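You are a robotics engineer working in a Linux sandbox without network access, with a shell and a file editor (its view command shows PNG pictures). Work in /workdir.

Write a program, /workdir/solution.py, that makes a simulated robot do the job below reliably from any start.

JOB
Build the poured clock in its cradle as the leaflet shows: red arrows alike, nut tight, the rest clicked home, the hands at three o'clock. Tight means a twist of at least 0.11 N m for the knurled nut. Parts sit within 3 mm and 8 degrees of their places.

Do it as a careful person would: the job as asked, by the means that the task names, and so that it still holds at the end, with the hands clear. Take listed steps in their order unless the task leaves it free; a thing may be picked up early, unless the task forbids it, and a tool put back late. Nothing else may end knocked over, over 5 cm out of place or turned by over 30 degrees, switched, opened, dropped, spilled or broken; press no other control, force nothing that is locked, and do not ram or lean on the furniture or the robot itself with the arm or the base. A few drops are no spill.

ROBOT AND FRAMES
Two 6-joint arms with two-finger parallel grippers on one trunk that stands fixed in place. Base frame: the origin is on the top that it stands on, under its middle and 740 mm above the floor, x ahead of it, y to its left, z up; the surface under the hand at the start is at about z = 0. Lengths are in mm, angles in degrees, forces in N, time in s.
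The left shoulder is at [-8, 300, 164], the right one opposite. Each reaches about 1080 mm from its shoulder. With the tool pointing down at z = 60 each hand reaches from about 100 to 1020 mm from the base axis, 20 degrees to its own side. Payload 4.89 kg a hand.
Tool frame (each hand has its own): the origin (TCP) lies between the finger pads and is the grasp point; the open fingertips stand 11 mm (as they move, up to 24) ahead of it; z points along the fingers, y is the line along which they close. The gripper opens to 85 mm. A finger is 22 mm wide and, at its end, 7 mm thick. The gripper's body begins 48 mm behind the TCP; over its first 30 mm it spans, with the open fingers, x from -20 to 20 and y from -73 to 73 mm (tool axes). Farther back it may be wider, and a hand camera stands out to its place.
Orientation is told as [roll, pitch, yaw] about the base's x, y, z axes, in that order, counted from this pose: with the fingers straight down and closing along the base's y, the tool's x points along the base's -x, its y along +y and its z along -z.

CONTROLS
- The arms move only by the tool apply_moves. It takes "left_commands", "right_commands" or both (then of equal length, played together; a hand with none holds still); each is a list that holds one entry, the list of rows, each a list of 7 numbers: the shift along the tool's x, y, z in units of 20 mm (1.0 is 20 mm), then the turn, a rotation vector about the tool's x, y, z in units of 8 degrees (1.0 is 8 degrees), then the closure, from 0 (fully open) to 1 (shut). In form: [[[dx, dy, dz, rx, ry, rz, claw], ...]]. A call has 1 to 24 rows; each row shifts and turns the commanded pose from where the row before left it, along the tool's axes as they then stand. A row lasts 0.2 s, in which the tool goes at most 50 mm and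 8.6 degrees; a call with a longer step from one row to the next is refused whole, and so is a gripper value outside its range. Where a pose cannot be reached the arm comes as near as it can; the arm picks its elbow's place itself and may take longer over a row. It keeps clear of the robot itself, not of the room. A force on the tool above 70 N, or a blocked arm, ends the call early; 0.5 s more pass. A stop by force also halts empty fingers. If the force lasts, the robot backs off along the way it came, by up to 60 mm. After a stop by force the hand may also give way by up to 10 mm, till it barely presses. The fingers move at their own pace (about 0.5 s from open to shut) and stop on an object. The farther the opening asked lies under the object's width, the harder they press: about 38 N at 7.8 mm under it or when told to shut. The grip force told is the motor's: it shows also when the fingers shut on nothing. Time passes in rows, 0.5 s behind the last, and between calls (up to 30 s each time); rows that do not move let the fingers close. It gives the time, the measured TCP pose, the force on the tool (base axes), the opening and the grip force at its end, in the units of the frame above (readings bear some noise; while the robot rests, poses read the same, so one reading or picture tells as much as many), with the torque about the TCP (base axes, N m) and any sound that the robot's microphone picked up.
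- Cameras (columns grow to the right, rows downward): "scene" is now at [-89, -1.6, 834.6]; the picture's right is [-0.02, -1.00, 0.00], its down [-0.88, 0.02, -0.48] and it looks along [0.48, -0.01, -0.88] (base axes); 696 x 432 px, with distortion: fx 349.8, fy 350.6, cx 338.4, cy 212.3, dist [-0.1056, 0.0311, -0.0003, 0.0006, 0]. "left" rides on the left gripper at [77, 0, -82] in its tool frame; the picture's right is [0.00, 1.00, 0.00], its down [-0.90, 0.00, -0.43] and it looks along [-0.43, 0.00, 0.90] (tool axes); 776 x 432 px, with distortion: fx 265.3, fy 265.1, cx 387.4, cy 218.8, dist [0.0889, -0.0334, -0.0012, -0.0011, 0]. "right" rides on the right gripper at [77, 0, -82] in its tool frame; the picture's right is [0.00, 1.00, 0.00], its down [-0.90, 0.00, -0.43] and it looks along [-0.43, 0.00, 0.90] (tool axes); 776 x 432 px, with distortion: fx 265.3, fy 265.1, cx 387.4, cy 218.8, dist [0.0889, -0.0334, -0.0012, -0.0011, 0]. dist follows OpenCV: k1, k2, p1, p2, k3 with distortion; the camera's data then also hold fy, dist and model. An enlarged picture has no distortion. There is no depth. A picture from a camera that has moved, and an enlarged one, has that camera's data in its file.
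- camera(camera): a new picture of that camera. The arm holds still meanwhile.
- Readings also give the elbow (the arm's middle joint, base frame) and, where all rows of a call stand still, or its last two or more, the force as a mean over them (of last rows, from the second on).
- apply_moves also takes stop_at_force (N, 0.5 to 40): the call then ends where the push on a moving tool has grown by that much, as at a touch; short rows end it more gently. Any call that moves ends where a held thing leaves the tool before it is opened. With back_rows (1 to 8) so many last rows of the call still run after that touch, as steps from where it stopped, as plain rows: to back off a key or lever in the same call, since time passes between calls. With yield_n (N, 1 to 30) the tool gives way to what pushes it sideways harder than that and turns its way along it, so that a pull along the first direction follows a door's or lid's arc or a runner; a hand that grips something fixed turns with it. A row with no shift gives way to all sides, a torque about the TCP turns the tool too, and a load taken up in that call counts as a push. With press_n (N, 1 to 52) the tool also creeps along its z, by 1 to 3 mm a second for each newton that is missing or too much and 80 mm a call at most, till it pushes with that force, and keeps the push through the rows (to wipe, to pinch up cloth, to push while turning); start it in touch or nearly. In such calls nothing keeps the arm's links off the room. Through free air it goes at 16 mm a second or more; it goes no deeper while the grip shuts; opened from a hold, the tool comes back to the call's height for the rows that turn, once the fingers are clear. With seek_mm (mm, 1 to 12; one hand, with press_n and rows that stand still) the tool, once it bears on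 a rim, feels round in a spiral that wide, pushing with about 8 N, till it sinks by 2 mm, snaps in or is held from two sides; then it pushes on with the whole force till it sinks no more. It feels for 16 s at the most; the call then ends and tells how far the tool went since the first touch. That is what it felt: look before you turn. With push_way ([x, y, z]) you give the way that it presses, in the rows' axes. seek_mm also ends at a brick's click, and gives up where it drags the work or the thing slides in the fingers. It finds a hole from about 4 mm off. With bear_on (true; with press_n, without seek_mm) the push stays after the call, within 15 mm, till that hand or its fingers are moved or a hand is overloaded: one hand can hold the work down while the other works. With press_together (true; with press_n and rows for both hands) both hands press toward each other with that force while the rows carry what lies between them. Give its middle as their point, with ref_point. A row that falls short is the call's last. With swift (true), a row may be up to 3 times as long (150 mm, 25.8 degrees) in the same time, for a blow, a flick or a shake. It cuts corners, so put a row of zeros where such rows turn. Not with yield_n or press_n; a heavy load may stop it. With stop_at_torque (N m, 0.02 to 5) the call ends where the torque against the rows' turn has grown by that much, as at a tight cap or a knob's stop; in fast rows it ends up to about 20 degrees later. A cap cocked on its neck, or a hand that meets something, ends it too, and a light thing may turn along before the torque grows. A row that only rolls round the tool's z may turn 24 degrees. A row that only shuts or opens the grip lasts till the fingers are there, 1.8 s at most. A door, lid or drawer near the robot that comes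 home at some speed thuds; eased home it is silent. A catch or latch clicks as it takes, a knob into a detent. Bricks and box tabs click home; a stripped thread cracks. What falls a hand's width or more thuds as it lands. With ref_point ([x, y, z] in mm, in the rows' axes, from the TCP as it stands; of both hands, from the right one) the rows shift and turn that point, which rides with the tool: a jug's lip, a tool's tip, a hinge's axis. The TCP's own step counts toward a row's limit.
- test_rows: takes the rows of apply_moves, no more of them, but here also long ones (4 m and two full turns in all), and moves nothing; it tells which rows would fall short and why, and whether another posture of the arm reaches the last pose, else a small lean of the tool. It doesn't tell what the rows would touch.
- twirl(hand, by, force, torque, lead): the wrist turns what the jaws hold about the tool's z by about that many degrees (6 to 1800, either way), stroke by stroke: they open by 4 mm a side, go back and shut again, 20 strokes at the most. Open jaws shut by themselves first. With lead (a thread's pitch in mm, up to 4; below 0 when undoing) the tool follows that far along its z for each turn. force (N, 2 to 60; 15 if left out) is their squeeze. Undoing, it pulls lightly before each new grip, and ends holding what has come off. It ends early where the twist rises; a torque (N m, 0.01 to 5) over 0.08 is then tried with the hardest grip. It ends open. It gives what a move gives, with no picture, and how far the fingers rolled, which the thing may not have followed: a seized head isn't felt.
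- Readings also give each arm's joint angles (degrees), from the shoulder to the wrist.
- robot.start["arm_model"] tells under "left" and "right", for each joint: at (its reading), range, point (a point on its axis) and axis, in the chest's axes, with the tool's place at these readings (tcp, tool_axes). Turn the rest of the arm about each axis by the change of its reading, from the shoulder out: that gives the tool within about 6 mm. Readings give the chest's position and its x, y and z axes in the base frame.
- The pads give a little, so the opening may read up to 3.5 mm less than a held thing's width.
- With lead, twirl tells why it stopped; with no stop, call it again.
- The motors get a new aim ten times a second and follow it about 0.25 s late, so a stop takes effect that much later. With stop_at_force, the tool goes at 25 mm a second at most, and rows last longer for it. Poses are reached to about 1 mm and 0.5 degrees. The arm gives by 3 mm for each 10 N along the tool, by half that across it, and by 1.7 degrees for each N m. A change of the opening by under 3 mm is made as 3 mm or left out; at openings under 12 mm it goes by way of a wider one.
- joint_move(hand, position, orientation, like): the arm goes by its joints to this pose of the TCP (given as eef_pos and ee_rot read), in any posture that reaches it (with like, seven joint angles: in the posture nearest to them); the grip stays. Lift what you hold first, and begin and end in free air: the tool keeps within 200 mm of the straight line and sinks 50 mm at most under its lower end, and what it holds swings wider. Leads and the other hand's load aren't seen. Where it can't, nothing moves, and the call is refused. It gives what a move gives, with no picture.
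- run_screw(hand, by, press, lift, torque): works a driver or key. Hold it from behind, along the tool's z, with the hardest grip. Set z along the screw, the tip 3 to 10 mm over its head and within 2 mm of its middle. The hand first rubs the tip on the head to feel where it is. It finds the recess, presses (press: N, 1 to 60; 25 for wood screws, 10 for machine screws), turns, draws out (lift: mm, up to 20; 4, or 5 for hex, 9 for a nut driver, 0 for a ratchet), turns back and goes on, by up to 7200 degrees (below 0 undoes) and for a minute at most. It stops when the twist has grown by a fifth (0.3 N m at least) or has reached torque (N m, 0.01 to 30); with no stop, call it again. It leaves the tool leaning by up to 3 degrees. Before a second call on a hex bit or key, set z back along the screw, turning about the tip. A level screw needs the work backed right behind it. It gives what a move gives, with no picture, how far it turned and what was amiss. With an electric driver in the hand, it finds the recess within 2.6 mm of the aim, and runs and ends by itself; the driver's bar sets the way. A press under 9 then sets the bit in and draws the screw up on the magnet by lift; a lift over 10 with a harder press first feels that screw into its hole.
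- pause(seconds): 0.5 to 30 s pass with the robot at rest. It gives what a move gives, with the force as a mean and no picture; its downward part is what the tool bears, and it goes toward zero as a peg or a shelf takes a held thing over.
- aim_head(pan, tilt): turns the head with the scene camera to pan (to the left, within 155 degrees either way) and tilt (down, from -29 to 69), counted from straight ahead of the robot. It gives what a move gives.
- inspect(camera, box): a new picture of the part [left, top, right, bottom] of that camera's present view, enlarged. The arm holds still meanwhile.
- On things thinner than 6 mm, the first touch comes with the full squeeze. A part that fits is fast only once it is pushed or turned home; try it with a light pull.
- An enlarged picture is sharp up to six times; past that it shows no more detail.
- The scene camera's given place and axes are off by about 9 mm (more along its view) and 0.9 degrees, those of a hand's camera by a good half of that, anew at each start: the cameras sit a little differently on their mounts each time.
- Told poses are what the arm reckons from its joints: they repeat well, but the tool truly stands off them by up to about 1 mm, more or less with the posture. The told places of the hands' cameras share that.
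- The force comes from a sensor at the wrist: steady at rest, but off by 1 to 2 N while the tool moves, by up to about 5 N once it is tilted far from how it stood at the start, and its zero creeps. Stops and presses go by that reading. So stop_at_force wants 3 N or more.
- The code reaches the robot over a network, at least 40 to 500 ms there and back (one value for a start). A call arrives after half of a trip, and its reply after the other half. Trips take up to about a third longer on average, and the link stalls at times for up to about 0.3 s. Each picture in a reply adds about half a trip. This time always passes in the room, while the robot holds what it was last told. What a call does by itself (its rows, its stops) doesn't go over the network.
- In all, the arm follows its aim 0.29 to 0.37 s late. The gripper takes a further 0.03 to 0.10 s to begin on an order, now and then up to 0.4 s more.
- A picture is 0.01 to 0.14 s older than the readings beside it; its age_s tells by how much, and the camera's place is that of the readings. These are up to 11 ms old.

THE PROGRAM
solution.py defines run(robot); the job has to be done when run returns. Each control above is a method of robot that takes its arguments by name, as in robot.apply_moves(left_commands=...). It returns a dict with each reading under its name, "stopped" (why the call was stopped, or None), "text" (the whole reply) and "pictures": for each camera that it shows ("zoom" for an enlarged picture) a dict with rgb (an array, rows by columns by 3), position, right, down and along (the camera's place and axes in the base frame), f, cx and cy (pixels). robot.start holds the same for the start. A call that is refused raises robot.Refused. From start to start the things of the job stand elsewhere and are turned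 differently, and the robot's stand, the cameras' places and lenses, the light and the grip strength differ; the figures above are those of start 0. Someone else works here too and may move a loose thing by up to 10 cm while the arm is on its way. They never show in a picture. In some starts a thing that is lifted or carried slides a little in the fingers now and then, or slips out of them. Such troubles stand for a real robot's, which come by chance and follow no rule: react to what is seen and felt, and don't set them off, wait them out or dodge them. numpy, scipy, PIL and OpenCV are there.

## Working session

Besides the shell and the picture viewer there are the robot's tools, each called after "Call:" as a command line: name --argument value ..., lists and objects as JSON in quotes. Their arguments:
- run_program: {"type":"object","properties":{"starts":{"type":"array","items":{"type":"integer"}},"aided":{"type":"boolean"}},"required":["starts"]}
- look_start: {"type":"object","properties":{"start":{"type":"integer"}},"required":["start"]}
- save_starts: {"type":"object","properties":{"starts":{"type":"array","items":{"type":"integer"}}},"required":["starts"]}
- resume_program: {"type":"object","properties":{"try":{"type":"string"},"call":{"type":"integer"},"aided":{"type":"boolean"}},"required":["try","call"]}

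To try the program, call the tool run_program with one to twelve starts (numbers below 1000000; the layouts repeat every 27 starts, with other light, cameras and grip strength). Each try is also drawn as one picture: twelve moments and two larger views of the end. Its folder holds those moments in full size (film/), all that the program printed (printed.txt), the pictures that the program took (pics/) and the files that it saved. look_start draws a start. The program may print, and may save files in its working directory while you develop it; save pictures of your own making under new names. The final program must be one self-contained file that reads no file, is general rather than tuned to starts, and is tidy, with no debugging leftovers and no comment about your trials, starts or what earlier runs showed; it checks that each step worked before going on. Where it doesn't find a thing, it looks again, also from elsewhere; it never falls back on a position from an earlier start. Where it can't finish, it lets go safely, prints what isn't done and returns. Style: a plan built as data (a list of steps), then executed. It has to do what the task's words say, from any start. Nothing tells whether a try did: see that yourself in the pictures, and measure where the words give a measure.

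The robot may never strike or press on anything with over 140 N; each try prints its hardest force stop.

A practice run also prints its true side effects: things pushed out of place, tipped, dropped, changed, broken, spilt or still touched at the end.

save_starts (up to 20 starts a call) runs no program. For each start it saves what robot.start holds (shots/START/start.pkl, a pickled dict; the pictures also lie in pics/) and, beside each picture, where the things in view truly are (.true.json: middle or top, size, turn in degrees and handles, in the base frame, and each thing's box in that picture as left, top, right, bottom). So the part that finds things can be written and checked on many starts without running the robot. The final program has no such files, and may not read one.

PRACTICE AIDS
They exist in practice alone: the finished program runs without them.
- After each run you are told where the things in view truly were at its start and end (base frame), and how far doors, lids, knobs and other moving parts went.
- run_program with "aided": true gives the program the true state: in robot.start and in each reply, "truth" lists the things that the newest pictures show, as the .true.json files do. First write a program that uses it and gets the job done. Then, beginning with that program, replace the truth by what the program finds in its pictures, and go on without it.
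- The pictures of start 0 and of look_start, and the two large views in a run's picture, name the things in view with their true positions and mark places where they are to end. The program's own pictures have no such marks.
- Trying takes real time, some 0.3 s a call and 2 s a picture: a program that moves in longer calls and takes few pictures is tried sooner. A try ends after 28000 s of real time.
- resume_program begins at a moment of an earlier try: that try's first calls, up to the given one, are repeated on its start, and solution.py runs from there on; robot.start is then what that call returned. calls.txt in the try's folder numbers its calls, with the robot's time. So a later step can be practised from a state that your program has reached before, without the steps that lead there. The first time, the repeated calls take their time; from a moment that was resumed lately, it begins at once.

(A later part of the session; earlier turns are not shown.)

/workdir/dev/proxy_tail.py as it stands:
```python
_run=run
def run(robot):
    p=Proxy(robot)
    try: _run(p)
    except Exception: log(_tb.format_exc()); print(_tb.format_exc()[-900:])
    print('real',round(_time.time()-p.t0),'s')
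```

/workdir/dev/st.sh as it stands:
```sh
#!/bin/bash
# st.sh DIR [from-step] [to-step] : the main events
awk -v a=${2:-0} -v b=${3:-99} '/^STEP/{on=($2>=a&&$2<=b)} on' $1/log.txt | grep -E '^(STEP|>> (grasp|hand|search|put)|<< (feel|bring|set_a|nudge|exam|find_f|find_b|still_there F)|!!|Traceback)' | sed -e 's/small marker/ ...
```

Call:
run_program --starts '[55,57,58,61,67,72,75,56,59,60,62,63]'

```text
start 55: the program ran to its end; ended at 2397 s after 1373 calls; force stops 0; side effects: none; picture: runs/029_start55/film.png
truly, at the start (base frame, mm): clock movement middle [214.0, 264.0, 28.0], turned 114.0 degrees; poured clock face middle [425.0, 372.0, 65.0], turned -40.0 degrees; dial washer middle [410.0, -165.0, 14.0], turned -90.0 degrees; knurled nut middle [188.0, -199.0, 4.0], turned 172.0 degrees; large hour marker middle [168.0, 73.0, 8.0], turned 171.0 degrees; large hour marker middle [513.0, -130.0, 8.0], turned 60.0 degrees; large hour marker middle [429.0, -342.0, 8.0], turned 143.0 degrees; large hour marker middle [241.0, -161.0, 9.0], turned -90.0 degrees; small hour marker middle [218.0, 137.0, 7.0], turned 2.0 degrees; small hour marker middle [501.0, 22.0, 7.0], turned -179.0 degrees; small hour marker middle [139.0, -191.0, 7.0], turned -60.0 degrees; small hour marker middle [330.0, 3.0, 7.0], turned 150.0 degrees; small hour marker middle [438.0, -230.0, 7.0], turned 38.0 degrees; small hour marker middle [327.0, -199.0, 6.0], turned 47.0 degrees; small hour marker middle [409.0, 127.0, 16.0], turned 93.0 degrees; small hour marker middle [362.0, 168.0, 16.0], turned -138.0 degrees
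truly, at the end (base frame, mm): poured clock face middle [359.0, 110.0, 64.0], turned -94.0 degrees; dial washer middle [360.0, 110.0, 70.0], turned -93.0 degrees; knurled nut middle [360.0, 109.0, 76.0], turned 141.0 degrees; large hour marker middle [353.0, 30.0, 70.0], turned 165.0 degrees; large hour marker middle [439.0, 104.0, 70.0], turned 52.0 degrees; large hour marker middle [365.0, 190.0, 70.0], turned 135.0 degrees; large hour marker middle [280.0, 116.0, 70.0], turned 140.0 degrees; small hour marker middle [405.0, 176.0, 70.0], turned 87.0 degrees; small hour marker middle [314.0, 44.0, 70.0], turned -79.0 degrees; small hour marker middle [425.0, 65.0, 70.0], turned 120.0 degrees; small hour marker middle [327.0, -199.0, 6.0], turned 47.0 degrees; small hour marker middle [293.0, 155.0, 70.0], turned 73.0 degrees; small hour marker middle [325.0, 182.0, 70.0], turned 134.0 degrees; short hour hand middle [410.0, -80.0, 15.0], turned -90.0 degrees; long minute hand middle [460.0, -93.0, 15.0], turned -178.0 degrees; centre cap middle [519.0, -169.0, 5.0], turned 80.0 degrees
the small marker is no longer where it was | found no small marker that can be picked up
lution.py", line 2168, in nudge
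    short = rig.touch(hand, start.shifted(shift), force=8, step=2.5)
  File "solution.py", line 1283, in touch
    self.move(hand, pose, step, stop_at_force=force)
    ~~~~~~~~~^^^^^^^^^^^^^^^^^^^^^^^^^^^^^^^^^^^^^^^
  File "solution.py", line 1264, in move
    return self.play({hand: self.line(self.aim[hand], pose, step)}, rest, **options)
           ~~~~~~~~~^^^^^^^^^^^^^^^^^^^^^^^^^^^^^^^^^^^^^^^^^^^^^^^^^^^^^^^^^^^^^^^^
  File "solution.py", line 1241, in play
    stopped = self.call("apply_moves", **rows, **options)["stopped"]
              ~~~~~~~~~^^^^^^^^^^^^^^^^^^^^^^^^^^^^^^^^^^
  File "solution.py", line 1223, in call
    reply = getattr(self.robot, control)(**arguments)
  File "solution.py", line 2571, in f
    if _time.time()>s.cap: raise TimeoutError('step cap')
                           ^^^^^^^^^^^^^^^^^^^^^^^^^^^^^^
TimeoutError: step cap

real 3350 s

start 57: the program ran to its end; ended at 2027 s after 1223 calls; force stops 0; side effects: clock mark1 is still touched; picture: runs/029_start57/film.png
truly, at the start (base frame, mm): clock movement middle [129.0, -44.0, 28.0], turned 164.0 degrees; poured clock face middle [384.0, 320.0, 65.0], turned -68.0 degrees; dial washer middle [360.0, -212.0, 14.0], turned -86.0 degrees; knurled nut middle [316.0, -298.0, 4.0], turned 13.0 degrees; large hour marker middle [391.0, 174.0, 8.0], turned -101.0 degrees; large hour marker middle [447.0, 9.0, 8.0], turned 122.0 degrees; large hour marker middle [248.0, 226.0, 8.0], turned 138.0 degrees; large hour marker middle [173.0, 159.0, 8.0], turned 120.0 degrees; small hour marker middle [10.0, -208.0, 7.0], turned -20.0 degrees; small hour marker middle [12.0, -84.0, 7.0], turned 148.0 degrees; small hour marker middle [214.0, -52.0, 7.0], turned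 155.0 degrees; small hour marker middle [232.0, 59.0, 16.0], turned 64.0 degrees; small hour marker middle [418.0, -340.0, 7.0], turned 82.0 degrees; small hour marker middle [525.0, -203.0, 7.0], turned -87.0 degrees; small hour marker middle [390.0, 211.0, 7.0], turned 40.0 degrees; short hour hand middle [365.0, -134.0, 15.0], turned -86.0 degrees
truly, at the end (base frame, mm): poured clock face middle [310.0, 60.0, 64.0], turned -89.0 degrees; dial washer middle [310.0, 60.0, 70.0], turned -95.0 degrees; knurled nut middle [310.0, 60.0, 76.0], turned 11.0 degrees; large hour marker middle [309.0, 140.0, 70.0], turned -108.0 degrees; large hour marker middle [230.0, 58.0, 70.0], turned 126.0 degrees; large hour marker middle [390.0, 62.0, 70.0], turned 138.0 degrees; large hour marker middle [312.0, -20.0, 70.0], turned 126.0 degrees; small hour marker middle [147.0, -180.0, 31.0], turned 25.0 degrees; small hour marker middle [10.0, -208.0, 7.0], turned -20.0 degrees; small hour marker middle [12.0, -84.0, 7.0], turned 148.0 degrees; small hour marker middle [272.0, -10.0, 70.0], turned -94.0 degrees; small hour marker middle [379.0, 102.0, 70.0], turned 110.0 degrees; small hour marker middle [381.0, 22.0, 70.0], turned -94.0 degrees; small hour marker middle [352.0, -8.0, 70.0], turned -89.0 degrees; small hour marker middle [349.0, 130.0, 70.0], turned 92.0 degrees; short hour hand middle [365.0, -134.0, 15.0], turned -86.0 degrees
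found no small marker that can be picked up | found no small marker that can be picked up
y", line 2622, in g
    t0=_time.time(); log('>>',name,show(*a,**k)); r=f(self,*a,**k)
                                                    ~^^^^^^^^^^^^^
  File "solution.py", line 2147, in put_down
    if path := rig.route(hand, pose.shifted(25 * UP), [pose]):
               ~~~~~~~~~^^^^^^^^^^^^^^^^^^^^^^^^^^^^^^^^^^^^^
  File "solution.py", line 1350, in route
    if self.can_follow({hand: path + onward}):
       ~~~~~~~~~~~~~~~^^^^^^^^^^^^^^^^^^^^^^^
  File "solution.py", line 1324, in can_follow
    return "short" not in self.call("test_rows", **rows)["text"]
                          ~~~~~~~~~^^^^^^^^^^^^^^^^^^^^^
  File "solution.py", line 1223, in call
    reply = getattr(self.robot, control)(**arguments)
  File "solution.py", line 2571, in f
    if _time.time()>s.cap: raise TimeoutError('step cap')
                           ^^^^^^^^^^^^^^^^^^^^^^^^^^^^^^
TimeoutError: step cap

real 2727 s

start 58: the program ran to its end; ended at 2483 s after 1696 calls; force stops 0; side effects: none; picture: runs/029_start58/film.png
truly, at the start (base frame, mm): clock movement middle [82.0, 80.0, 28.0], turned 33.0 degrees; poured clock face middle [345.0, 291.0, 65.0], turned -64.0 degrees; dial washer middle [408.0, -221.0, 12.0], turned -93.0 degrees; knurled nut middle [461.0, -285.0, 4.0], turned 50.0 degrees; large hour marker middle [344.0, 124.0, 17.0], turned -63.0 degrees; large hour marker middle [216.0, -267.0, 8.0], turned -130.0 degrees; large hour marker middle [291.0, -279.0, 12.0], turned 176.0 degrees; large hour marker middle [565.0, -225.0, 8.0], turned 6.0 degrees; small hour marker middle [510.0, -5.0, 7.0], turned 102.0 degrees; small hour marker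 middle [294.0, 192.0, 7.0], turned -38.0 degrees; small hour marker middle [252.0, -34.0, 7.0], turned -24.0 degrees; small hour marker middle [243.0, 166.0, 7.0], turned 119.0 degrees; small hour marker middle [338.0, 197.0, 7.0], turned -132.0 degrees; small hour marker middle [386.0, -56.0, 7.0], turned 93.0 degrees; small hour marker middle [475.0, -23.0, 7.0], turned 129.0 degrees; small hour marker middle [476.0, -44.0, 7.0], turned 109.0 degrees
truly, at the end (base frame, mm): clock movement middle [360.0, 59.0, 72.0], turned 90.0 degrees; poured clock face middle [360.0, 59.0, 64.0], turned -93.0 degrees; dial washer middle [360.0, 59.0, 70.0], turned -13.0 degrees; knurled nut middle [360.0, 59.0, 76.0], turned 45.0 degrees; large hour marker middle [356.0, -20.0, 70.0], turned -6.0 degrees; large hour marker middle [365.0, 139.0, 70.0], turned -157.0 degrees; large hour marker middle [281.0, 64.0, 70.0], turned 175.0 degrees; large hour marker middle [440.0, 55.0, 70.0], turned -20.0 degrees; small hour marker middle [316.0, -7.0, 70.0], turned -107.0 degrees; small hour marker middle [432.0, 95.0, 70.0], turned 88.0 degrees; small hour marker middle [289.0, 24.0, 70.0], turned -70.0 degrees; small hour marker middle [405.0, 126.0, 70.0], turned 94.0 degrees; small hour marker middle [325.0, 131.0, 70.0], turned 76.0 degrees; small hour marker middle [426.0, 22.0, 17.0], turned -9.0 degrees; small hour marker middle [396.0, -12.0, 70.0], turned -133.0 degrees; small hour marker middle [427.0, 15.0, 70.0], turned -88.0 degrees
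a part slipped out of the fingers | a part slipped out of the fingers
rch
    self.survey(known)
    ~~~~~~~~~~~^^^^^^^
  File "solution.py", line 1590, in survey
    self.scan(hand, spot, 1.4)
    ~~~~~~~~~^^^^^^^^^^^^^^^^^
  File "solution.py", line 1554, in scan
    view, own = rig.look(hand, centre, zoom), [Solid.box(rig.pose(hand), *spans) for spans in fingers(rig.gap(hand))]
                ~~~~~~~~^^^^^^^^^^^^^^^^^^^^
  File "solution.py", line 2593, in _spy_look
    v=_look(self,*a,**k); v.n=self.robot.n; _RB[0]=self.robot; return v
  File "solution.py", line 1407, in look
    reply = self.call("inspect", camera=camera, box=[float(x) for x in (*(middle - half), *(middle + half))])
  File "solution.py", line 1223, in call
    reply = getattr(self.robot, control)(**arguments)
  File "solution.py", line 2571, in f
    if _time.time()>s.cap: raise TimeoutError('step cap')
                           ^^^^^^^^^^^^^^^^^^^^^^^^^^^^^^
TimeoutError: step cap

real 3575 s

start 61: the program ran to its end; ended at 706 s after 404 calls; force stops 0; side effects: none; picture: runs/029_start61/film.png
truly, at the start (base frame, mm): clock movement middle [127.0, 189.0, 28.0], turned -58.0 degrees; poured clock face middle [408.0, 224.0, 65.0], turned -63.0 degrees; dial washer middle [426.0, -266.0, 12.0], turned -98.0 degrees; knurled nut middle [85.0, -190.0, 4.0], turned 141.0 degrees; large hour marker middle [425.0, -21.0, 17.0], turned 158.0 degrees; large hour marker middle [366.0, -325.0, 8.0], turned 119.0 degrees; large hour marker middle [123.0, -68.0, 8.0], turned -138.0 degrees; small hour marker middle [409.0, 126.0, 7.0], turned 125.0 degrees; small hour marker middle [179.0, -261.0, 7.0], turned -34.0 degrees; small hour marker middle [515.0, -225.0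, 7.0], turned -79.0 degrees; small hour marker middle [503.0, 13.0, 7.0], turned 28.0 degrees; small hour marker middle [189.0, 31.0, 7.0], turned 27.0 degrees; small hour marker middle [132.0, -6.0, 7.0], turned -127.0 degrees; small hour marker middle [322.0, -351.0, 7.0], turned 72.0 degrees; small hour marker middle [176.0, -225.0, 7.0], turned -45.0 degrees; short hour hand middle [410.0, -180.0, 15.0], turned -90.0 degrees
truly, at the end (base frame, mm): clock movement middle [127.0, 189.0, 28.0], turned -58.0 degrees; poured clock face middle [408.0, 224.0, 65.0], turned -63.0 degrees; dial washer middle [426.0, -266.0, 12.0], turned -98.0 degrees; knurled nut middle [85.0, -190.0, 4.0], turned 141.0 degrees; large hour marker middle [125.0, -296.0, 8.0], turned -171.0 degrees; large hour marker middle [425.0, -21.0, 17.0], turned 158.0 degrees; large hour marker middle [366.0, -325.0, 8.0], turned 119.0 degrees; large hour marker middle [123.0, -68.0, 8.0], turned -138.0 degrees; small hour marker middle [409.0, 126.0, 7.0], turned 125.0 degrees; small hour marker middle [179.0, -261.0, 7.0], turned -34.0 degrees; small hour marker middle [515.0, -225.0, 7.0], turned -79.0 degrees; small hour marker middle [503.0, 13.0, 7.0], turned 28.0 degrees; small hour marker middle [189.0, 31.0, 7.0], turned 27.0 degrees; small hour marker middle [132.0, -6.0, 7.0], turned -127.0 degrees; small hour marker middle [322.0, -351.0, 7.0], turned 72.0 degrees; small hour marker middle [176.0, -225.0, 7.0], turned -45.0 degrees
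oes not see the rack's hole | the right camera does not see the rack's hole | the right camera does not see the rack's hole | the right camera does not see the rack's hole | the right camera does not see the rack's hole | the right camera does not see the rack's hole | the right camera does not see the rack's hole | GAVE UP at 0
real 706 s

start 67: the program ran to its end; ended at 2985 s after 1982 calls; force stops 0; side effects: none; picture: runs/029_start67/film.png
truly, at the start (base frame, mm): clock movement middle [86.0, 214.0, 28.0], turned 143.0 degrees; poured clock face middle [379.0, 421.0, 65.0], turned -60.0 degrees; dial washer middle [382.0, -163.0, 10.0], turned -88.0 degrees; knurled nut middle [78.0, -33.0, 4.0], turned 102.0 degrees; large hour marker middle [201.0, -377.0, 8.0], turned 88.0 degrees; large hour marker middle [248.0, 111.0, 17.0], turned -70.0 degrees; large hour marker middle [118.0, 60.0, 8.0], turned -106.0 degrees; large hour marker middle [216.0, 14.0, 8.0], turned 142.0 degrees; small hour marker middle [332.0, -237.0, 7.0], turned 2.0 degrees; small hour marker middle [464.0, -22.0, 7.0], turned -129.0 degrees; small hour marker middle [333.0, 160.0, 16.0], turned -134.0 degrees; small hour marker middle [451.0, -157.0, 7.0], turned 168.0 degrees; small hour marker middle [469.0, -287.0, 7.0], turned -111.0 degrees; small hour marker middle [314.0, -272.0, 7.0], turned -105.0 degrees; short hour hand middle [362.0, -97.0, 15.0], turned -85.0 degrees; long minute hand middle [401.0, -90.0, 15.0], turned 179.0 degrees
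truly, at the end (base frame, mm): clock movement middle [310.0, 110.0, 72.0], turned -89.0 degrees; poured clock face middle [310.0, 110.0, 64.0], turned -91.0 degrees; dial washer middle [310.0, 110.0, 70.0], turned -87.0 degrees; knurled nut middle [310.0, 110.0, 76.0], turned -137.0 degrees; large hour marker middle [312.0, 190.0, 70.0], turned -135.0 degrees; large hour marker middle [230.0, 111.0, 70.0], turned -59.0 degrees; large hour marker middle [308.0, 30.0, 70.0], turned -103.0 degrees; large hour marker middle [390.0, 108.0, 70.0], turned 121.0 degrees; small hour marker middle [150.0, 171.0, 6.0], turned -91.0 degrees; small hour marker middle [349.0, 40.0, 70.0], turned -89.0 degrees; small hour marker middle [352.0, 178.0, 70.0], turned 122.0 degrees; small hour marker middle [240.0, 71.0, 70.0], turned 102.0 degrees; small hour marker middle [380.0, 148.0, 70.0], turned -99.0 degrees; small hour marker middle [242.0, 151.0, 70.0], turned 170.0 degrees; small hour marker middle [269.0, 41.0, 70.0], turned -79.0 degrees; small hour marker middle [379.0, 68.0, 70.0], turned -79.0 degrees
 | the fingers did not get hold of the small mar | the fingers did not get hold of the small mar | the fingers did not get hold of the small mar | the fingers did not get hold of the small mar | found no small marker that can be picked up | found no small marker that can be picked up | found no small marker that can be picked up
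 set_aside
    hand = self.take(thing, self.planner.picks(thing, any_holds(thing), lambda hand, grip: 0))
  File "solution.py", line 2004, in take
    if path := self.rig.route(hand, grip.near, [grip.pose.shifted(-5 * UP), grip.away]):
               ~~~~~~~~~~~~~~^^^^^^^^^^^^^^^^^^^^^^^^^^^^^^^^^^^^^^^^^^^^^^^^^^^^^^^^^^
  File "solution.py", line 1350, in route
    if self.can_follow({hand: path + onward}):
       ~~~~~~~~~~~~~~~^^^^^^^^^^^^^^^^^^^^^^^
  File "solution.py", line 1324, in can_follow
    return "short" not in self.call("test_rows", **rows)["text"]
                          ~~~~~~~~~^^^^^^^^^^^^^^^^^^^^^
  File "solution.py", line 1223, in call
    reply = getattr(self.robot, control)(**arguments)
  File "solution.py", line 2571, in f
    if _time.time()>s.cap: raise TimeoutError('step cap')
                           ^^^^^^^^^^^^^^^^^^^^^^^^^^^^^^
TimeoutError: step cap

real 3989 s

start 72: the program ran to its end; ended at 2706 s after 1628 calls; force stops 0; side effects: clock mark11 is still touched; picture: runs/029_start72/film.png
truly, at the start (base frame, mm): clock movement middle [223.0, 411.0, 28.0], turned -52.0 degrees; poured clock face middle [441.0, 388.0, 65.0], turned -13.0 degrees; dial washer middle [424.0, -163.0, 12.0], turned -84.0 degrees; knurled nut middle [200.0, -197.0, 4.0], turned 88.0 degrees; large hour marker middle [220.0, -394.0, 8.0], turned -24.0 degrees; large hour marker middle [496.0, -168.0, 8.0], turned -105.0 degrees; large hour marker middle [441.0, -299.0, 8.0], turned 128.0 degrees; large hour marker middle [247.0, 6.0, 8.0], turned 53.0 degrees; small hour marker middle [492.0, 156.0, 7.0], turned -145.0 degrees; small hour marker middle [314.0, 99.0, 16.0], turned 15.0 degrees; small hour marker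 middle [206.0, -101.0, 7.0], turned 12.0 degrees; small hour marker middle [297.0, 59.0, 16.0], turned -156.0 degrees; small hour marker middle [356.0, 34.0, 16.0], turned 60.0 degrees; small hour marker middle [461.0, -231.0, 7.0], turned -57.0 degrees; small hour marker middle [468.0, 79.0, 6.0], turned -24.0 degrees; small hour marker middle [401.0, 139.0, 16.0], turned -113.0 degrees
truly, at the end (base frame, mm): clock movement middle [360.0, 110.0, 72.0], turned 89.0 degrees; poured clock face middle [361.0, 110.0, 64.0], turned -95.0 degrees; dial washer middle [361.0, 110.0, 70.0], turned -137.0 degrees; knurled nut middle [360.0, 110.0, 76.0], turned 63.0 degrees; large hour marker middle [353.0, 30.0, 70.0], turned -59.0 degrees; large hour marker middle [369.0, 189.0, 70.0], turned -109.0 degrees; large hour marker middle [281.0, 117.0, 70.0], turned 123.0 degrees; large hour marker middle [441.0, 102.0, 70.0], turned 51.0 degrees; small hour marker middle [296.0, 156.0, 70.0], turned 113.0 degrees; small hour marker middle [434.0, 143.0, 70.0], turned 79.0 degrees; small hour marker middle [394.0, 37.0, 70.0], turned -81.0 degrees; small hour marker middle [315.0, 44.0, 70.0], turned -48.0 degrees; small hour marker middle [407.0, 175.0, 70.0], turned 99.0 degrees; small hour marker middle [426.0, 63.0, 70.0], turned -101.0 degrees; small hour marker middle [328.0, 182.0, 70.0], turned 159.0 degrees; small hour marker middle [241.0, 231.0, 6.0], turned -89.0 degrees
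the face does not go over the shaft | the large markers do not all show in their pl | the large markers do not all show in their pl | found no small marker that can be picked up | found no small marker that can be picked up | found no small marker that can be picked up
,show(*a,**k)); r=f(self,*a,**k)
                                                    ~^^^^^^^^^^^^^
  File "solution.py", line 2151, in put_down
    rig.move(hand, rig.aim[hand].shifted(0.5 * UP))
    ~~~~~~~~^^^^^^^^^^^^^^^^^^^^^^^^^^^^^^^^^^^^^^^
  File "solution.py", line 1264, in move
    return self.play({hand: self.line(self.aim[hand], pose, step)}, rest, **options)
           ~~~~~~~~~^^^^^^^^^^^^^^^^^^^^^^^^^^^^^^^^^^^^^^^^^^^^^^^^^^^^^^^^^^^^^^^^
  File "solution.py", line 1241, in play
    stopped = self.call("apply_moves", **rows, **options)["stopped"]
              ~~~~~~~~~^^^^^^^^^^^^^^^^^^^^^^^^^^^^^^^^^^
  File "solution.py", line 1223, in call
    reply = getattr(self.robot, control)(**arguments)
  File "solution.py", line 2571, in f
    if _time.time()>s.cap: raise TimeoutError('step cap')
                           ^^^^^^^^^^^^^^^^^^^^^^^^^^^^^^
TimeoutError: step cap

real 3488 s

start 75: the program ran to its end; ended at 1620 s after 974 calls; force stops 0; side effects: none; picture: runs/029_start75/film.png
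truly, at the start (base frame, mm): clock movement middle [51.0, 136.0, 28.0], turned 85.0 degrees; poured clock face middle [327.0, 351.0, 65.0], turned -14.0 degrees; dial washer middle [370.0, -215.0, 14.0], turned -94.0 degrees; knurled nut middle [82.0, -183.0, 4.0], turned -155.0 degrees; large hour marker middle [357.0, 5.0, 17.0], turned 176.0 degrees; large hour marker middle [424.0, 2.0, 8.0], turned 16.0 degrees; large hour marker middle [197.0, 225.0, 8.0], turned -167.0 degrees; large hour marker middle [252.0, 83.0, 17.0], turned -126.0 degrees; small hour marker middle [355.0, 178.0, 7.0], turned 166.0 degrees; small hour marker middle [488.0, -193.0, 7.0], turned 129.0 degrees; small hour marker middle [490.0, -257.0, 7.0], turned -118.0 degrees; small hour marker middle [325.0, 115.0, 16.0], turned 59.0 degrees; small hour marker middle [260.0, -329.0, 11.0], turned -21.0 degrees; small hour marker middle [173.0, -330.0, 7.0], turned -31.0 degrees; short hour hand middle [358.0, -135.0, 15.0], turned -83.0 degrees; long minute hand middle [410.0, -140.0, 15.0], turned 180.0 degrees
truly, at the end (base frame, mm): clock movement middle [310.0, 60.0, 72.0], turned 1.0 degrees; poured clock face middle [310.0, 60.0, 64.0], turned -93.0 degrees; dial washer middle [310.0, 60.0, 70.0], turned -98.0 degrees; knurled nut middle [310.0, 60.0, 76.0], turned 89.0 degrees; large hour marker middle [314.0, 140.0, 70.0], turned 79.0 degrees; large hour marker middle [389.0, 56.0, 70.0], turned 39.0 degrees; large hour marker middle [306.0, -20.0, 70.0], turned -153.0 degrees; large hour marker middle [146.0, -142.0, 8.0], turned -3.0 degrees; small hour marker middle [355.0, 178.0, 7.0], turned 166.0 degrees; small hour marker middle [488.0, -193.0, 7.0], turned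 129.0 degrees; small hour marker middle [95.0, 26.0, 7.0], turned -180.0 degrees; small hour marker middle [490.0, -257.0, 7.0], turned -118.0 degrees; small hour marker middle [184.0, 11.0, 7.0], turned -82.0 degrees; small hour marker middle [152.0, 178.0, 6.0], turned -58.0 degrees; small hour marker middle [260.0, -329.0, 11.0], turned -21.0 degrees; small hour marker middle [173.0, -330.0, 7.0], turned -31.0 degrees
the large marker is no longer where it was | the large marker is not in its seat
rch
    self.survey(known)
    ~~~~~~~~~~~^^^^^^^
  File "solution.py", line 1590, in survey
    self.scan(hand, spot, 1.4)
    ~~~~~~~~~^^^^^^^^^^^^^^^^^
  File "solution.py", line 1554, in scan
    view, own = rig.look(hand, centre, zoom), [Solid.box(rig.pose(hand), *spans) for spans in fingers(rig.gap(hand))]
                ~~~~~~~~^^^^^^^^^^^^^^^^^^^^
  File "solution.py", line 2593, in _spy_look
    v=_look(self,*a,**k); v.n=self.robot.n; _RB[0]=self.robot; return v
  File "solution.py", line 1407, in look
    reply = self.call("inspect", camera=camera, box=[float(x) for x in (*(middle - half), *(middle + half))])
  File "solution.py", line 1223, in call
    reply = getattr(self.robot, control)(**arguments)
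  File "solution.py", line 2571, in f
    if _time.time()>s.cap: raise TimeoutError('step cap')
                           ^^^^^^^^^^^^^^^^^^^^^^^^^^^^^^
TimeoutError: step cap

real 2244 s

start 56: the program ran to its end; ended at 446 s after 318 calls; force stops 0; side effects: none; picture: runs/029_start56/film.png
truly, at the start (base frame, mm): clock movement middle [249.0, 197.0, 28.0], turned -91.0 degrees; poured clock face middle [316.0, 359.0, 65.0], turned -62.0 degrees; dial washer middle [408.0, -221.0, 13.0], turned -86.0 degrees; knurled nut middle [123.0, -130.0, 4.0], turned -92.0 degrees; large hour marker middle [483.0, -3.0, 8.0], turned 167.0 degrees; large hour marker middle [147.0, -193.0, 8.0], turned -165.0 degrees; large hour marker middle [90.0, -77.0, 8.0], turned 69.0 degrees; large hour marker middle [258.0, -370.0, 8.0], turned -163.0 degrees; small hour marker middle [408.0, 97.0, 16.0], turned -2.0 degrees; small hour marker middle [200.0, -5.0, 7.0], turned -78.0 degrees; small hour marker middle [161.0, 46.0, 7.0], turned 57.0 degrees; small hour marker middle [404.0, -29.0, 15.0], turned -161.0 degrees; small hour marker middle [302.0, 44.0, 16.0], turned 164.0 degrees; small hour marker middle [155.0, -16.0, 7.0], turned 59.0 degrees; small hour marker middle [468.0, 178.0, 7.0], turned -157.0 degrees; short hour hand middle [417.0, -137.0, 15.0], turned -89.0 degrees
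truly, at the end (base frame, mm): clock movement middle [360.0, 60.0, 72.0], turned -90.0 degrees; poured clock face middle [316.0, 359.0, 65.0], turned -62.0 degrees; dial washer middle [408.0, -221.0, 13.0], turned -86.0 degrees; knurled nut middle [123.0, -130.0, 4.0], turned -92.0 degrees; large hour marker middle [483.0, -3.0, 8.0], turned 167.0 degrees; large hour marker middle [147.0, -193.0, 8.0], turned -165.0 degrees; large hour marker middle [90.0, -77.0, 8.0], turned 69.0 degrees; large hour marker middle [258.0, -370.0, 8.0], turned -163.0 degrees; small hour marker middle [179.0, 124.0, 7.0], turned 90.0 degrees; small hour marker middle [200.0, -5.0, 7.0], turned -78.0 degrees; small hour marker middle [161.0, 46.0, 7.0], turned 57.0 degrees; small hour marker middle [200.0, -79.0, 6.0], turned 180.0 degrees; small hour marker middle [121.0, 104.0, 7.0], turned 90.0 degrees; small hour marker middle [218.0, -317.0, 7.0], turned -113.0 degrees; small hour marker middle [155.0, -16.0, 7.0], turned 59.0 degrees; small hour marker middle [468.0, 178.0, 7.0], turned -157.0 degrees
e hands cannot reach round the face | the hands cannot reach round the face | the hands cannot reach round the face | the hands cannot reach round the face | the hands cannot reach round the face | the hands cannot reach round the face | the hands cannot reach round the face | the hands cannot reach round the face | GAVE UP at 3
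real 698 s

start 59: the program ran to its end; ended at 2523 s after 1559 calls; force stops 0; side effects: none; picture: runs/029_start59/film.png
truly, at the start (base frame, mm): clock movement middle [208.0, 44.0, 28.0], turned -91.0 degrees; poured clock face middle [321.0, 261.0, 65.0], turned -60.0 degrees; dial washer middle [422.0, -320.0, 12.0], turned -102.0 degrees; knurled nut middle [365.0, -475.0, 4.0], turned 54.0 degrees; large hour marker middle [142.0, 37.0, 8.0], turned -27.0 degrees; large hour marker middle [475.0, -121.0, 8.0], turned 6.0 degrees; large hour marker middle [369.0, 7.0, 17.0], turned 139.0 degrees; large hour marker middle [368.0, -96.0, 17.0], turned 159.0 degrees; small hour marker middle [420.0, 121.0, 7.0], turned -114.0 degrees; small hour marker middle [360.0, -169.0, 7.0], turned -168.0 degrees; small hour marker middle [180.0, -157.0, 7.0], turned -164.0 degrees; small hour marker middle [504.0, -41.0, 7.0], turned 162.0 degrees; small hour marker middle [509.0, -162.0, 7.0], turned 116.0 degrees; small hour marker middle [126.0, -198.0, 7.0], turned 30.0 degrees; small hour marker middle [143.0, -244.0, 7.0], turned 77.0 degrees; small hour marker middle [276.0, 139.0, 7.0], turned -60.0 degrees
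truly, at the end (base frame, mm): poured clock face middle [360.0, -40.0, 64.0], turned -90.0 degrees; dial washer middle [359.0, -41.0, 70.0], turned -11.0 degrees; knurled nut middle [359.0, -41.0, 76.0], turned 52.0 degrees; large hour marker middle [359.0, -120.0, 70.0], turned -22.0 degrees; large hour marker middle [360.0, 40.0, 70.0], turned -1.0 degrees; large hour marker middle [280.0, -40.0, 70.0], turned 34.0 degrees; large hour marker middle [440.0, -41.0, 70.0], turned -134.0 degrees; small hour marker middle [429.0, -1.0, 70.0], turned 100.0 degrees; small hour marker middle [291.0, 0.0, 70.0], turned -10.0 degrees; small hour marker middle [399.0, -110.0, 70.0], turned -107.0 degrees; small hour marker middle [429.0, -81.0, 70.0], turned -99.0 degrees; small hour marker middle [320.0, 29.0, 70.0], turned 153.0 degrees; small hour marker middle [290.0, -80.0, 70.0], turned -135.0 degrees; small hour marker middle [319.0, -109.0, 70.0], turned -110.0 degrees; small hour marker middle [400.0, 29.0, 70.0], turned 71.0 degrees; short hour hand middle [359.0, -57.0, 85.0], turned -90.0 degrees
the small marker is no longer where it was | a part slipped out of the fingers | a part slipped out of the fingers | a part slipped out of the fingers | the fingers did not get hold of the small mar | the small marker is no longer where it was | DONE
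real 3581 s

start 60: the program ran to its end; ended at 1529 s after 906 calls; force stops 0; side effects: none; picture: runs/029_start60/film.png
truly, at the start (base frame, mm): clock movement middle [150.0, 291.0, 28.0], turned 39.0 degrees; poured clock face middle [360.0, 304.0, 65.0], turned -34.0 degrees; dial washer middle [359.0, -200.0, 10.0], turned -90.0 degrees; knurled nut middle [410.0, -312.0, 4.0], turned 135.0 degrees; large hour marker middle [30.0, -118.0, 8.0], turned -92.0 degrees; large hour marker middle [168.0, 108.0, 8.0], turned 71.0 degrees; large hour marker middle [240.0, -56.0, 8.0], turned 145.0 degrees; small hour marker middle [159.0, -30.0, 7.0], turned 20.0 degrees; small hour marker middle [141.0, 195.0, 7.0], turned -141.0 degrees; small hour marker middle [400.0, -43.0, 7.0], turned 134.0 degrees; small hour marker middle [-3.0, -191.0, 7.0], turned -79.0 degrees; small hour marker middle [275.0, -329.0, 6.0], turned 79.0 degrees; small hour marker middle [440.0, -53.0, 7.0], turned 11.0 degrees; small hour marker middle [216.0, -30.0, 7.0], turned 16.0 degrees; small hour marker middle [530.0, -171.0, 7.0], turned 48.0 degrees; short hour hand middle [360.0, -130.0, 15.0], turned -90.0 degrees
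truly, at the end (base frame, mm): clock movement middle [310.0, 60.0, 72.0], turned 179.0 degrees; poured clock face middle [310.0, 60.0, 64.0], turned -95.0 degrees; dial washer middle [310.0, 60.0, 70.0], turned -4.0 degrees; knurled nut middle [310.0, 60.0, 76.0], turned 130.0 degrees; large hour marker middle [317.0, 140.0, 70.0], turned -102.0 degrees; large hour marker middle [303.0, -20.0, 70.0], turned 73.0 degrees; large hour marker middle [389.0, 53.0, 70.0], turned -71.0 degrees; large hour marker middle [146.0, -118.0, 8.0], turned 150.0 degrees; small hour marker middle [159.0, -30.0, 7.0], turned 20.0 degrees; small hour marker middle [141.0, 195.0, 7.0], turned -141.0 degrees; small hour marker middle [400.0, -43.0, 7.0], turned 134.0 degrees; small hour marker middle [-3.0, -191.0, 7.0], turned -79.0 degrees; small hour marker middle [275.0, -329.0, 6.0], turned 79.0 degrees; small hour marker middle [440.0, -53.0, 7.0], turned 11.0 degrees; small hour marker middle [216.0, -30.0, 7.0], turned 16.0 degrees; small hour marker middle [530.0, -171.0, 7.0], turned 48.0 degrees
the nut is no longer where it was | the fingers did not get hold of the large mar
rch
    self.survey(known)
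    ~~~~~~~~~~~^^^^^^^
  File "solution.py", line 1590, in survey
    self.scan(hand, spot, 1.4)
    ~~~~~~~~~^^^^^^^^^^^^^^^^^
  File "solution.py", line 1554, in scan
    view, own = rig.look(hand, centre, zoom), [Solid.box(rig.pose(hand), *spans) for spans in fingers(rig.gap(hand))]
                ~~~~~~~~^^^^^^^^^^^^^^^^^^^^
  File "solution.py", line 2593, in _spy_look
    v=_look(self,*a,**k); v.n=self.robot.n; _RB[0]=self.robot; return v
  File "solution.py", line 1407, in look
    reply = self.call("inspect", camera=camera, box=[float(x) for x in (*(middle - half), *(middle + half))])
  File "solution.py", line 1223, in call
    reply = getattr(self.robot, control)(**arguments)
  File "solution.py", line 2571, in f
    if _time.time()>s.cap: raise TimeoutError('step cap')
                           ^^^^^^^^^^^^^^^^^^^^^^^^^^^^^^
TimeoutError: step cap

real 2214 s

start 62: the program ran to its end; ended at 992 s after 622 calls; force stops 0; side effects: none; picture: runs/029_start62/film.png
truly, at the start (base frame, mm): clock movement middle [202.0, 54.0, 28.0], turned 106.0 degrees; poured clock face middle [380.0, 298.0, 65.0], turned -31.0 degrees; dial washer middle [428.0, -167.0, 12.0], turned -92.0 degrees; knurled nut middle [410.0, -228.0, 4.0], turned -39.0 degrees; large hour marker middle [474.0, 10.0, 8.0], turned -73.0 degrees; large hour marker middle [161.0, -120.0, 8.0], turned 51.0 degrees; large hour marker middle [360.0, -243.0, 8.0], turned 141.0 degrees; large hour marker middle [467.0, -175.0, 12.0], turned -110.0 degrees; small hour marker middle [537.0, -251.0, 7.0], turned -162.0 degrees; small hour marker middle [252.0, 236.0, 7.0], turned 128.0 degrees; small hour marker middle [475.0, 176.0, 7.0], turned -40.0 degrees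; small hour marker middle [352.0, -358.0, 7.0], turned -90.0 degrees; small hour marker middle [265.0, 6.0, 7.0], turned 62.0 degrees; short hour hand middle [406.0, -85.0, 15.0], turned -84.0 degrees; long minute hand middle [460.0, -90.0, 15.0], turned 180.0 degrees; leaflet middle [641.0, 84.0, 133.0], turned -90.0 degrees
truly, at the end (base frame, mm): clock movement middle [193.0, 18.0, 17.0], turned -172.0 degrees; poured clock face middle [380.0, 298.0, 65.0], turned -31.0 degrees; dial washer middle [428.0, -167.0, 12.0], turned -92.0 degrees; knurled nut middle [410.0, -228.0, 4.0], turned -39.0 degrees; large hour marker middle [474.0, 10.0, 8.0], turned -73.0 degrees; large hour marker middle [161.0, -120.0, 8.0], turned 51.0 degrees; large hour marker middle [360.0, -243.0, 8.0], turned 141.0 degrees; large hour marker middle [467.0, -175.0, 12.0], turned -110.0 degrees; small hour marker middle [537.0, -251.0, 7.0], turned -162.0 degrees; small hour marker middle [252.0, 236.0, 7.0], turned 128.0 degrees; small hour marker middle [147.0, -310.0, 7.0], turned 60.0 degrees; small hour marker middle [475.0, 176.0, 7.0], turned -40.0 degrees; small hour marker middle [228.0, 191.0, 7.0], turned 82.0 degrees; small hour marker middle [352.0, -358.0, 7.0], turned -90.0 degrees; small hour marker middle [265.0, 6.0, 7.0], turned 62.0 degrees; small hour marker middle [221.0, -18.0, 7.0], turned 69.0 degrees
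a part slipped out of the fingers
)
    ~~~~~~~~~~~^^^^^^^
  File "solution.py", line 1587, in survey
    hand, _ = self.stand_over(spot, self.HIGH, yaw)
              ~~~~~~~~~~~~~~~^^^^^^^^^^^^^^^^^^^^^^
  File "solution.py", line 1500, in stand_over
    if path := rig.route(hand, poses[0], poses[1:]):
               ~~~~~~~~~^^^^^^^^^^^^^^^^^^^^^^^^^^^
  File "solution.py", line 1350, in route
    if self.can_follow({hand: path + onward}):
       ~~~~~~~~~~~~~~~^^^^^^^^^^^^^^^^^^^^^^^
  File "solution.py", line 1324, in can_follow
    return "short" not in self.call("test_rows", **rows)["text"]
                          ~~~~~~~~~^^^^^^^^^^^^^^^^^^^^^
  File "solution.py", line 1223, in call
    reply = getattr(self.robot, control)(**arguments)
  File "solution.py", line 2571, in f
    if _time.time()>s.cap: raise TimeoutError('step cap')
                           ^^^^^^^^^^^^^^^^^^^^^^^^^^^^^^
TimeoutError: step cap

real 1321 s

start 63: the program ran to its end; ended at 2008 s after 1239 calls; force stops 0; side effects: none; picture: runs/029_start63/film.png
truly, at the start (base frame, mm): clock movement middle [136.0, 210.0, 28.0], turned -15.0 degrees; poured clock face middle [395.0, 228.0, 65.0], turned -13.0 degrees; dial washer middle [431.0, -272.0, 10.0], turned -107.0 degrees; knurled nut middle [334.0, -448.0, 4.0], turned -160.0 degrees; large hour marker middle [339.0, -298.0, 7.0], turned -176.0 degrees; large hour marker middle [382.0, -360.0, 8.0], turned 44.0 degrees; large hour marker middle [252.0, 82.0, 8.0], turned -73.0 degrees; large hour marker middle [392.0, 70.0, 17.0], turned -117.0 degrees; small hour marker middle [540.0, -199.0, 7.0], turned -91.0 degrees; small hour marker middle [243.0, -70.0, 7.0], turned 68.0 degrees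; small hour marker middle [487.0, -47.0, 7.0], turned -134.0 degrees; small hour marker middle [496.0, 129.0, 7.0], turned -3.0 degrees; small hour marker middle [502.0, 91.0, 7.0], turned 36.0 degrees; small hour marker middle [200.0, -90.0, 7.0], turned 98.0 degrees; small hour marker middle [482.0, -102.0, 7.0], turned -108.0 degrees; small hour marker middle [233.0, 141.0, 7.0], turned -96.0 degrees
truly, at the end (base frame, mm): poured clock face middle [361.0, 10.0, 64.0], turned -94.0 degrees; dial washer middle [361.0, 10.0, 70.0], turned -78.0 degrees; knurled nut middle [361.0, 10.0, 76.0], turned -167.0 degrees; large hour marker middle [366.0, 90.0, 70.0], turned 96.0 degrees; large hour marker middle [356.0, -70.0, 70.0], turned -106.0 degrees; large hour marker middle [281.0, 15.0, 70.0], turned -72.0 degrees; large hour marker middle [441.0, 5.0, 70.0], turned -8.0 degrees; small hour marker middle [397.0, -62.0, 70.0], turned -91.0 degrees; small hour marker middle [289.0, -26.0, 70.0], turned -105.0 degrees; small hour marker middle [326.0, 82.0, 70.0], turned 129.0 degrees; small hour marker middle [433.0, 45.0, 70.0], turned 88.0 degrees; small hour marker middle [295.0, 54.0, 70.0], turned 70.0 degrees; small hour marker middle [428.0, -34.0, 70.0], turned -90.0 degrees; small hour marker middle [317.0, -57.0, 70.0], turned 134.0 degrees; small hour marker middle [405.0, 77.0, 70.0], turned 79.0 degrees; short hour hand middle [360.0, -6.0, 85.0], turned -94.0 degrees
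the face does not go over the shaft | the large marker is no longer where it was | the fingers did not get hold of the small mar | the fingers did not get hold of the small mar | DONE
real 2811 s
```

```bash
cd /workdir
sed -i "s/print(_tb.format_exc()\[-900:\])/print('CAP' if 'step cap' in _tb.format_exc() else _tb.format_exc()[-500:])/" dev/proxy_tail.py; sed -i 's/\[-330:\]/[-200:]/' dev/full.py
grep ^STEP runs/029_start63/log.txt | awk '{printf "%s:%s,%s ", $2,$(NF-1),$NF}'; echo; W=110 dev/st.sh runs/029_start67 19 19 | head -24; W=110 dev/st.sh runs/029_start72 19 19 | head -14
```

```text
0:real0,cpu0 1:real304,cpu43 2:real469,cpu64 3:real553,cpu74 4:real737,cpu78 5:real800,cpu82 6:real1096,cpu86 7:real1099,cpu87 8:real1189,cpu93 9:real1255,cpu96 10:real1316,cpu99 11:real1372,cpu102 12:real1406,cpu103 13:real1495,cpu107 14:real1576,cpu110 15:real1709,cpu117 16:real1788,cpu119 17:real2018,cpu136 18:real2227,cpu149 19:real2396,cpu158 20:real2542,cpu163 21:real2563,cpu163 22:real2648,cpu167 23:real2701,cpu170 24:real2798,cpu173 
STEP 19 1315 click sm 8 of 8 home real3087 cpu318
>> search sm
ex None 18s
ex sm [229.5 233.0 7.5] t77 b-137 fit0.45 19s
>> grasp left sm [229.5 233.0 7.5] t77 b-137 fit0.45 w16.5 gap26 skew1.0 lean12 held[-3.1 1.2 19.3] at[230.2 2
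>> put_down left
<< set_aside True 28s
ex sm [149.3 171.1 6.3] t90 b-89 fit0.55 11s
>> grasp left sm [149.3 171.1 6.3] t90 b-89 fit0.55 w13.0 gap22 skew0.0 lean0 held[4.0 -0.0 19.1] at[149.4 168
>> put_down left
<< set_aside True 25s
ex None 19s
ex sm [150.1 171.8 6.5] t90 b-1 fit0.44 9s
>> grasp left sm [150.1 171.8 6.5] t90 b-1 fit0.44 w13.0 gap22 skew0.0 lean0 held[4.0 -0.0 19.1] at[152.8 171.
>> put_down left
<< set_aside True 17s
ex sm [150.0 171.4 6.3] t90 b-1 fit0.45 8s
>> grasp left sm [150.0 171.4 6.3] t90 b-1 fit0.45 w13.0 gap22 skew0.0 lean0 held[4.0 -0.0 19.1] at[152.8 171.
>> put_down left
<< set_aside True 18s
ex sm [150.1 171.0 6.3] t90 b-1 fit0.46 8s
>> grasp left sm [150.1 171.0 6.3] t90 b-1 fit0.46 w13.0 gap22 skew0.0 lean0 held[4.0 -0.0 19.1] at[152.8 171.
>> put_down left
<< set_aside True 19s
STEP 19 1031 click sm 8 of 8 home real2587 cpu205
ex sm [245.8 229.8 6.4] t91 b-0 fit0.54 13s
>> grasp left sm [245.8 229.8 6.4] t91 b-0 fit0.54 w13.0 gap22 skew0.0 lean0 held[4.0 -0.0 19.0] at[248.6 229.
>> put_down left
<< set_aside True 19s
ex sm [240.5 230.4 6.1] t91 b-0 fit0.54 9s
>> grasp left sm [240.5 230.4 6.1] t91 b-0 fit0.54 w13.0 gap22 skew0.0 lean0 held[4.0 0.0 19.0] at[243.3 230.4
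>> put_down left
<< set_aside True 20s
ex sm [240.5 230.0 6.2] t91 b-1 fit0.55 10s
>> grasp left sm [240.5 230.0 6.2] t91 b-1 fit0.55 w13.0 gap22 skew0.0 lean0 held[4.0 0.0 19.0] at[243.3 230.0
>> put_down left
<< set_aside True 22s
ex sm [240.3 229.3 6.1] t91 b1 fit0.54 10s
```

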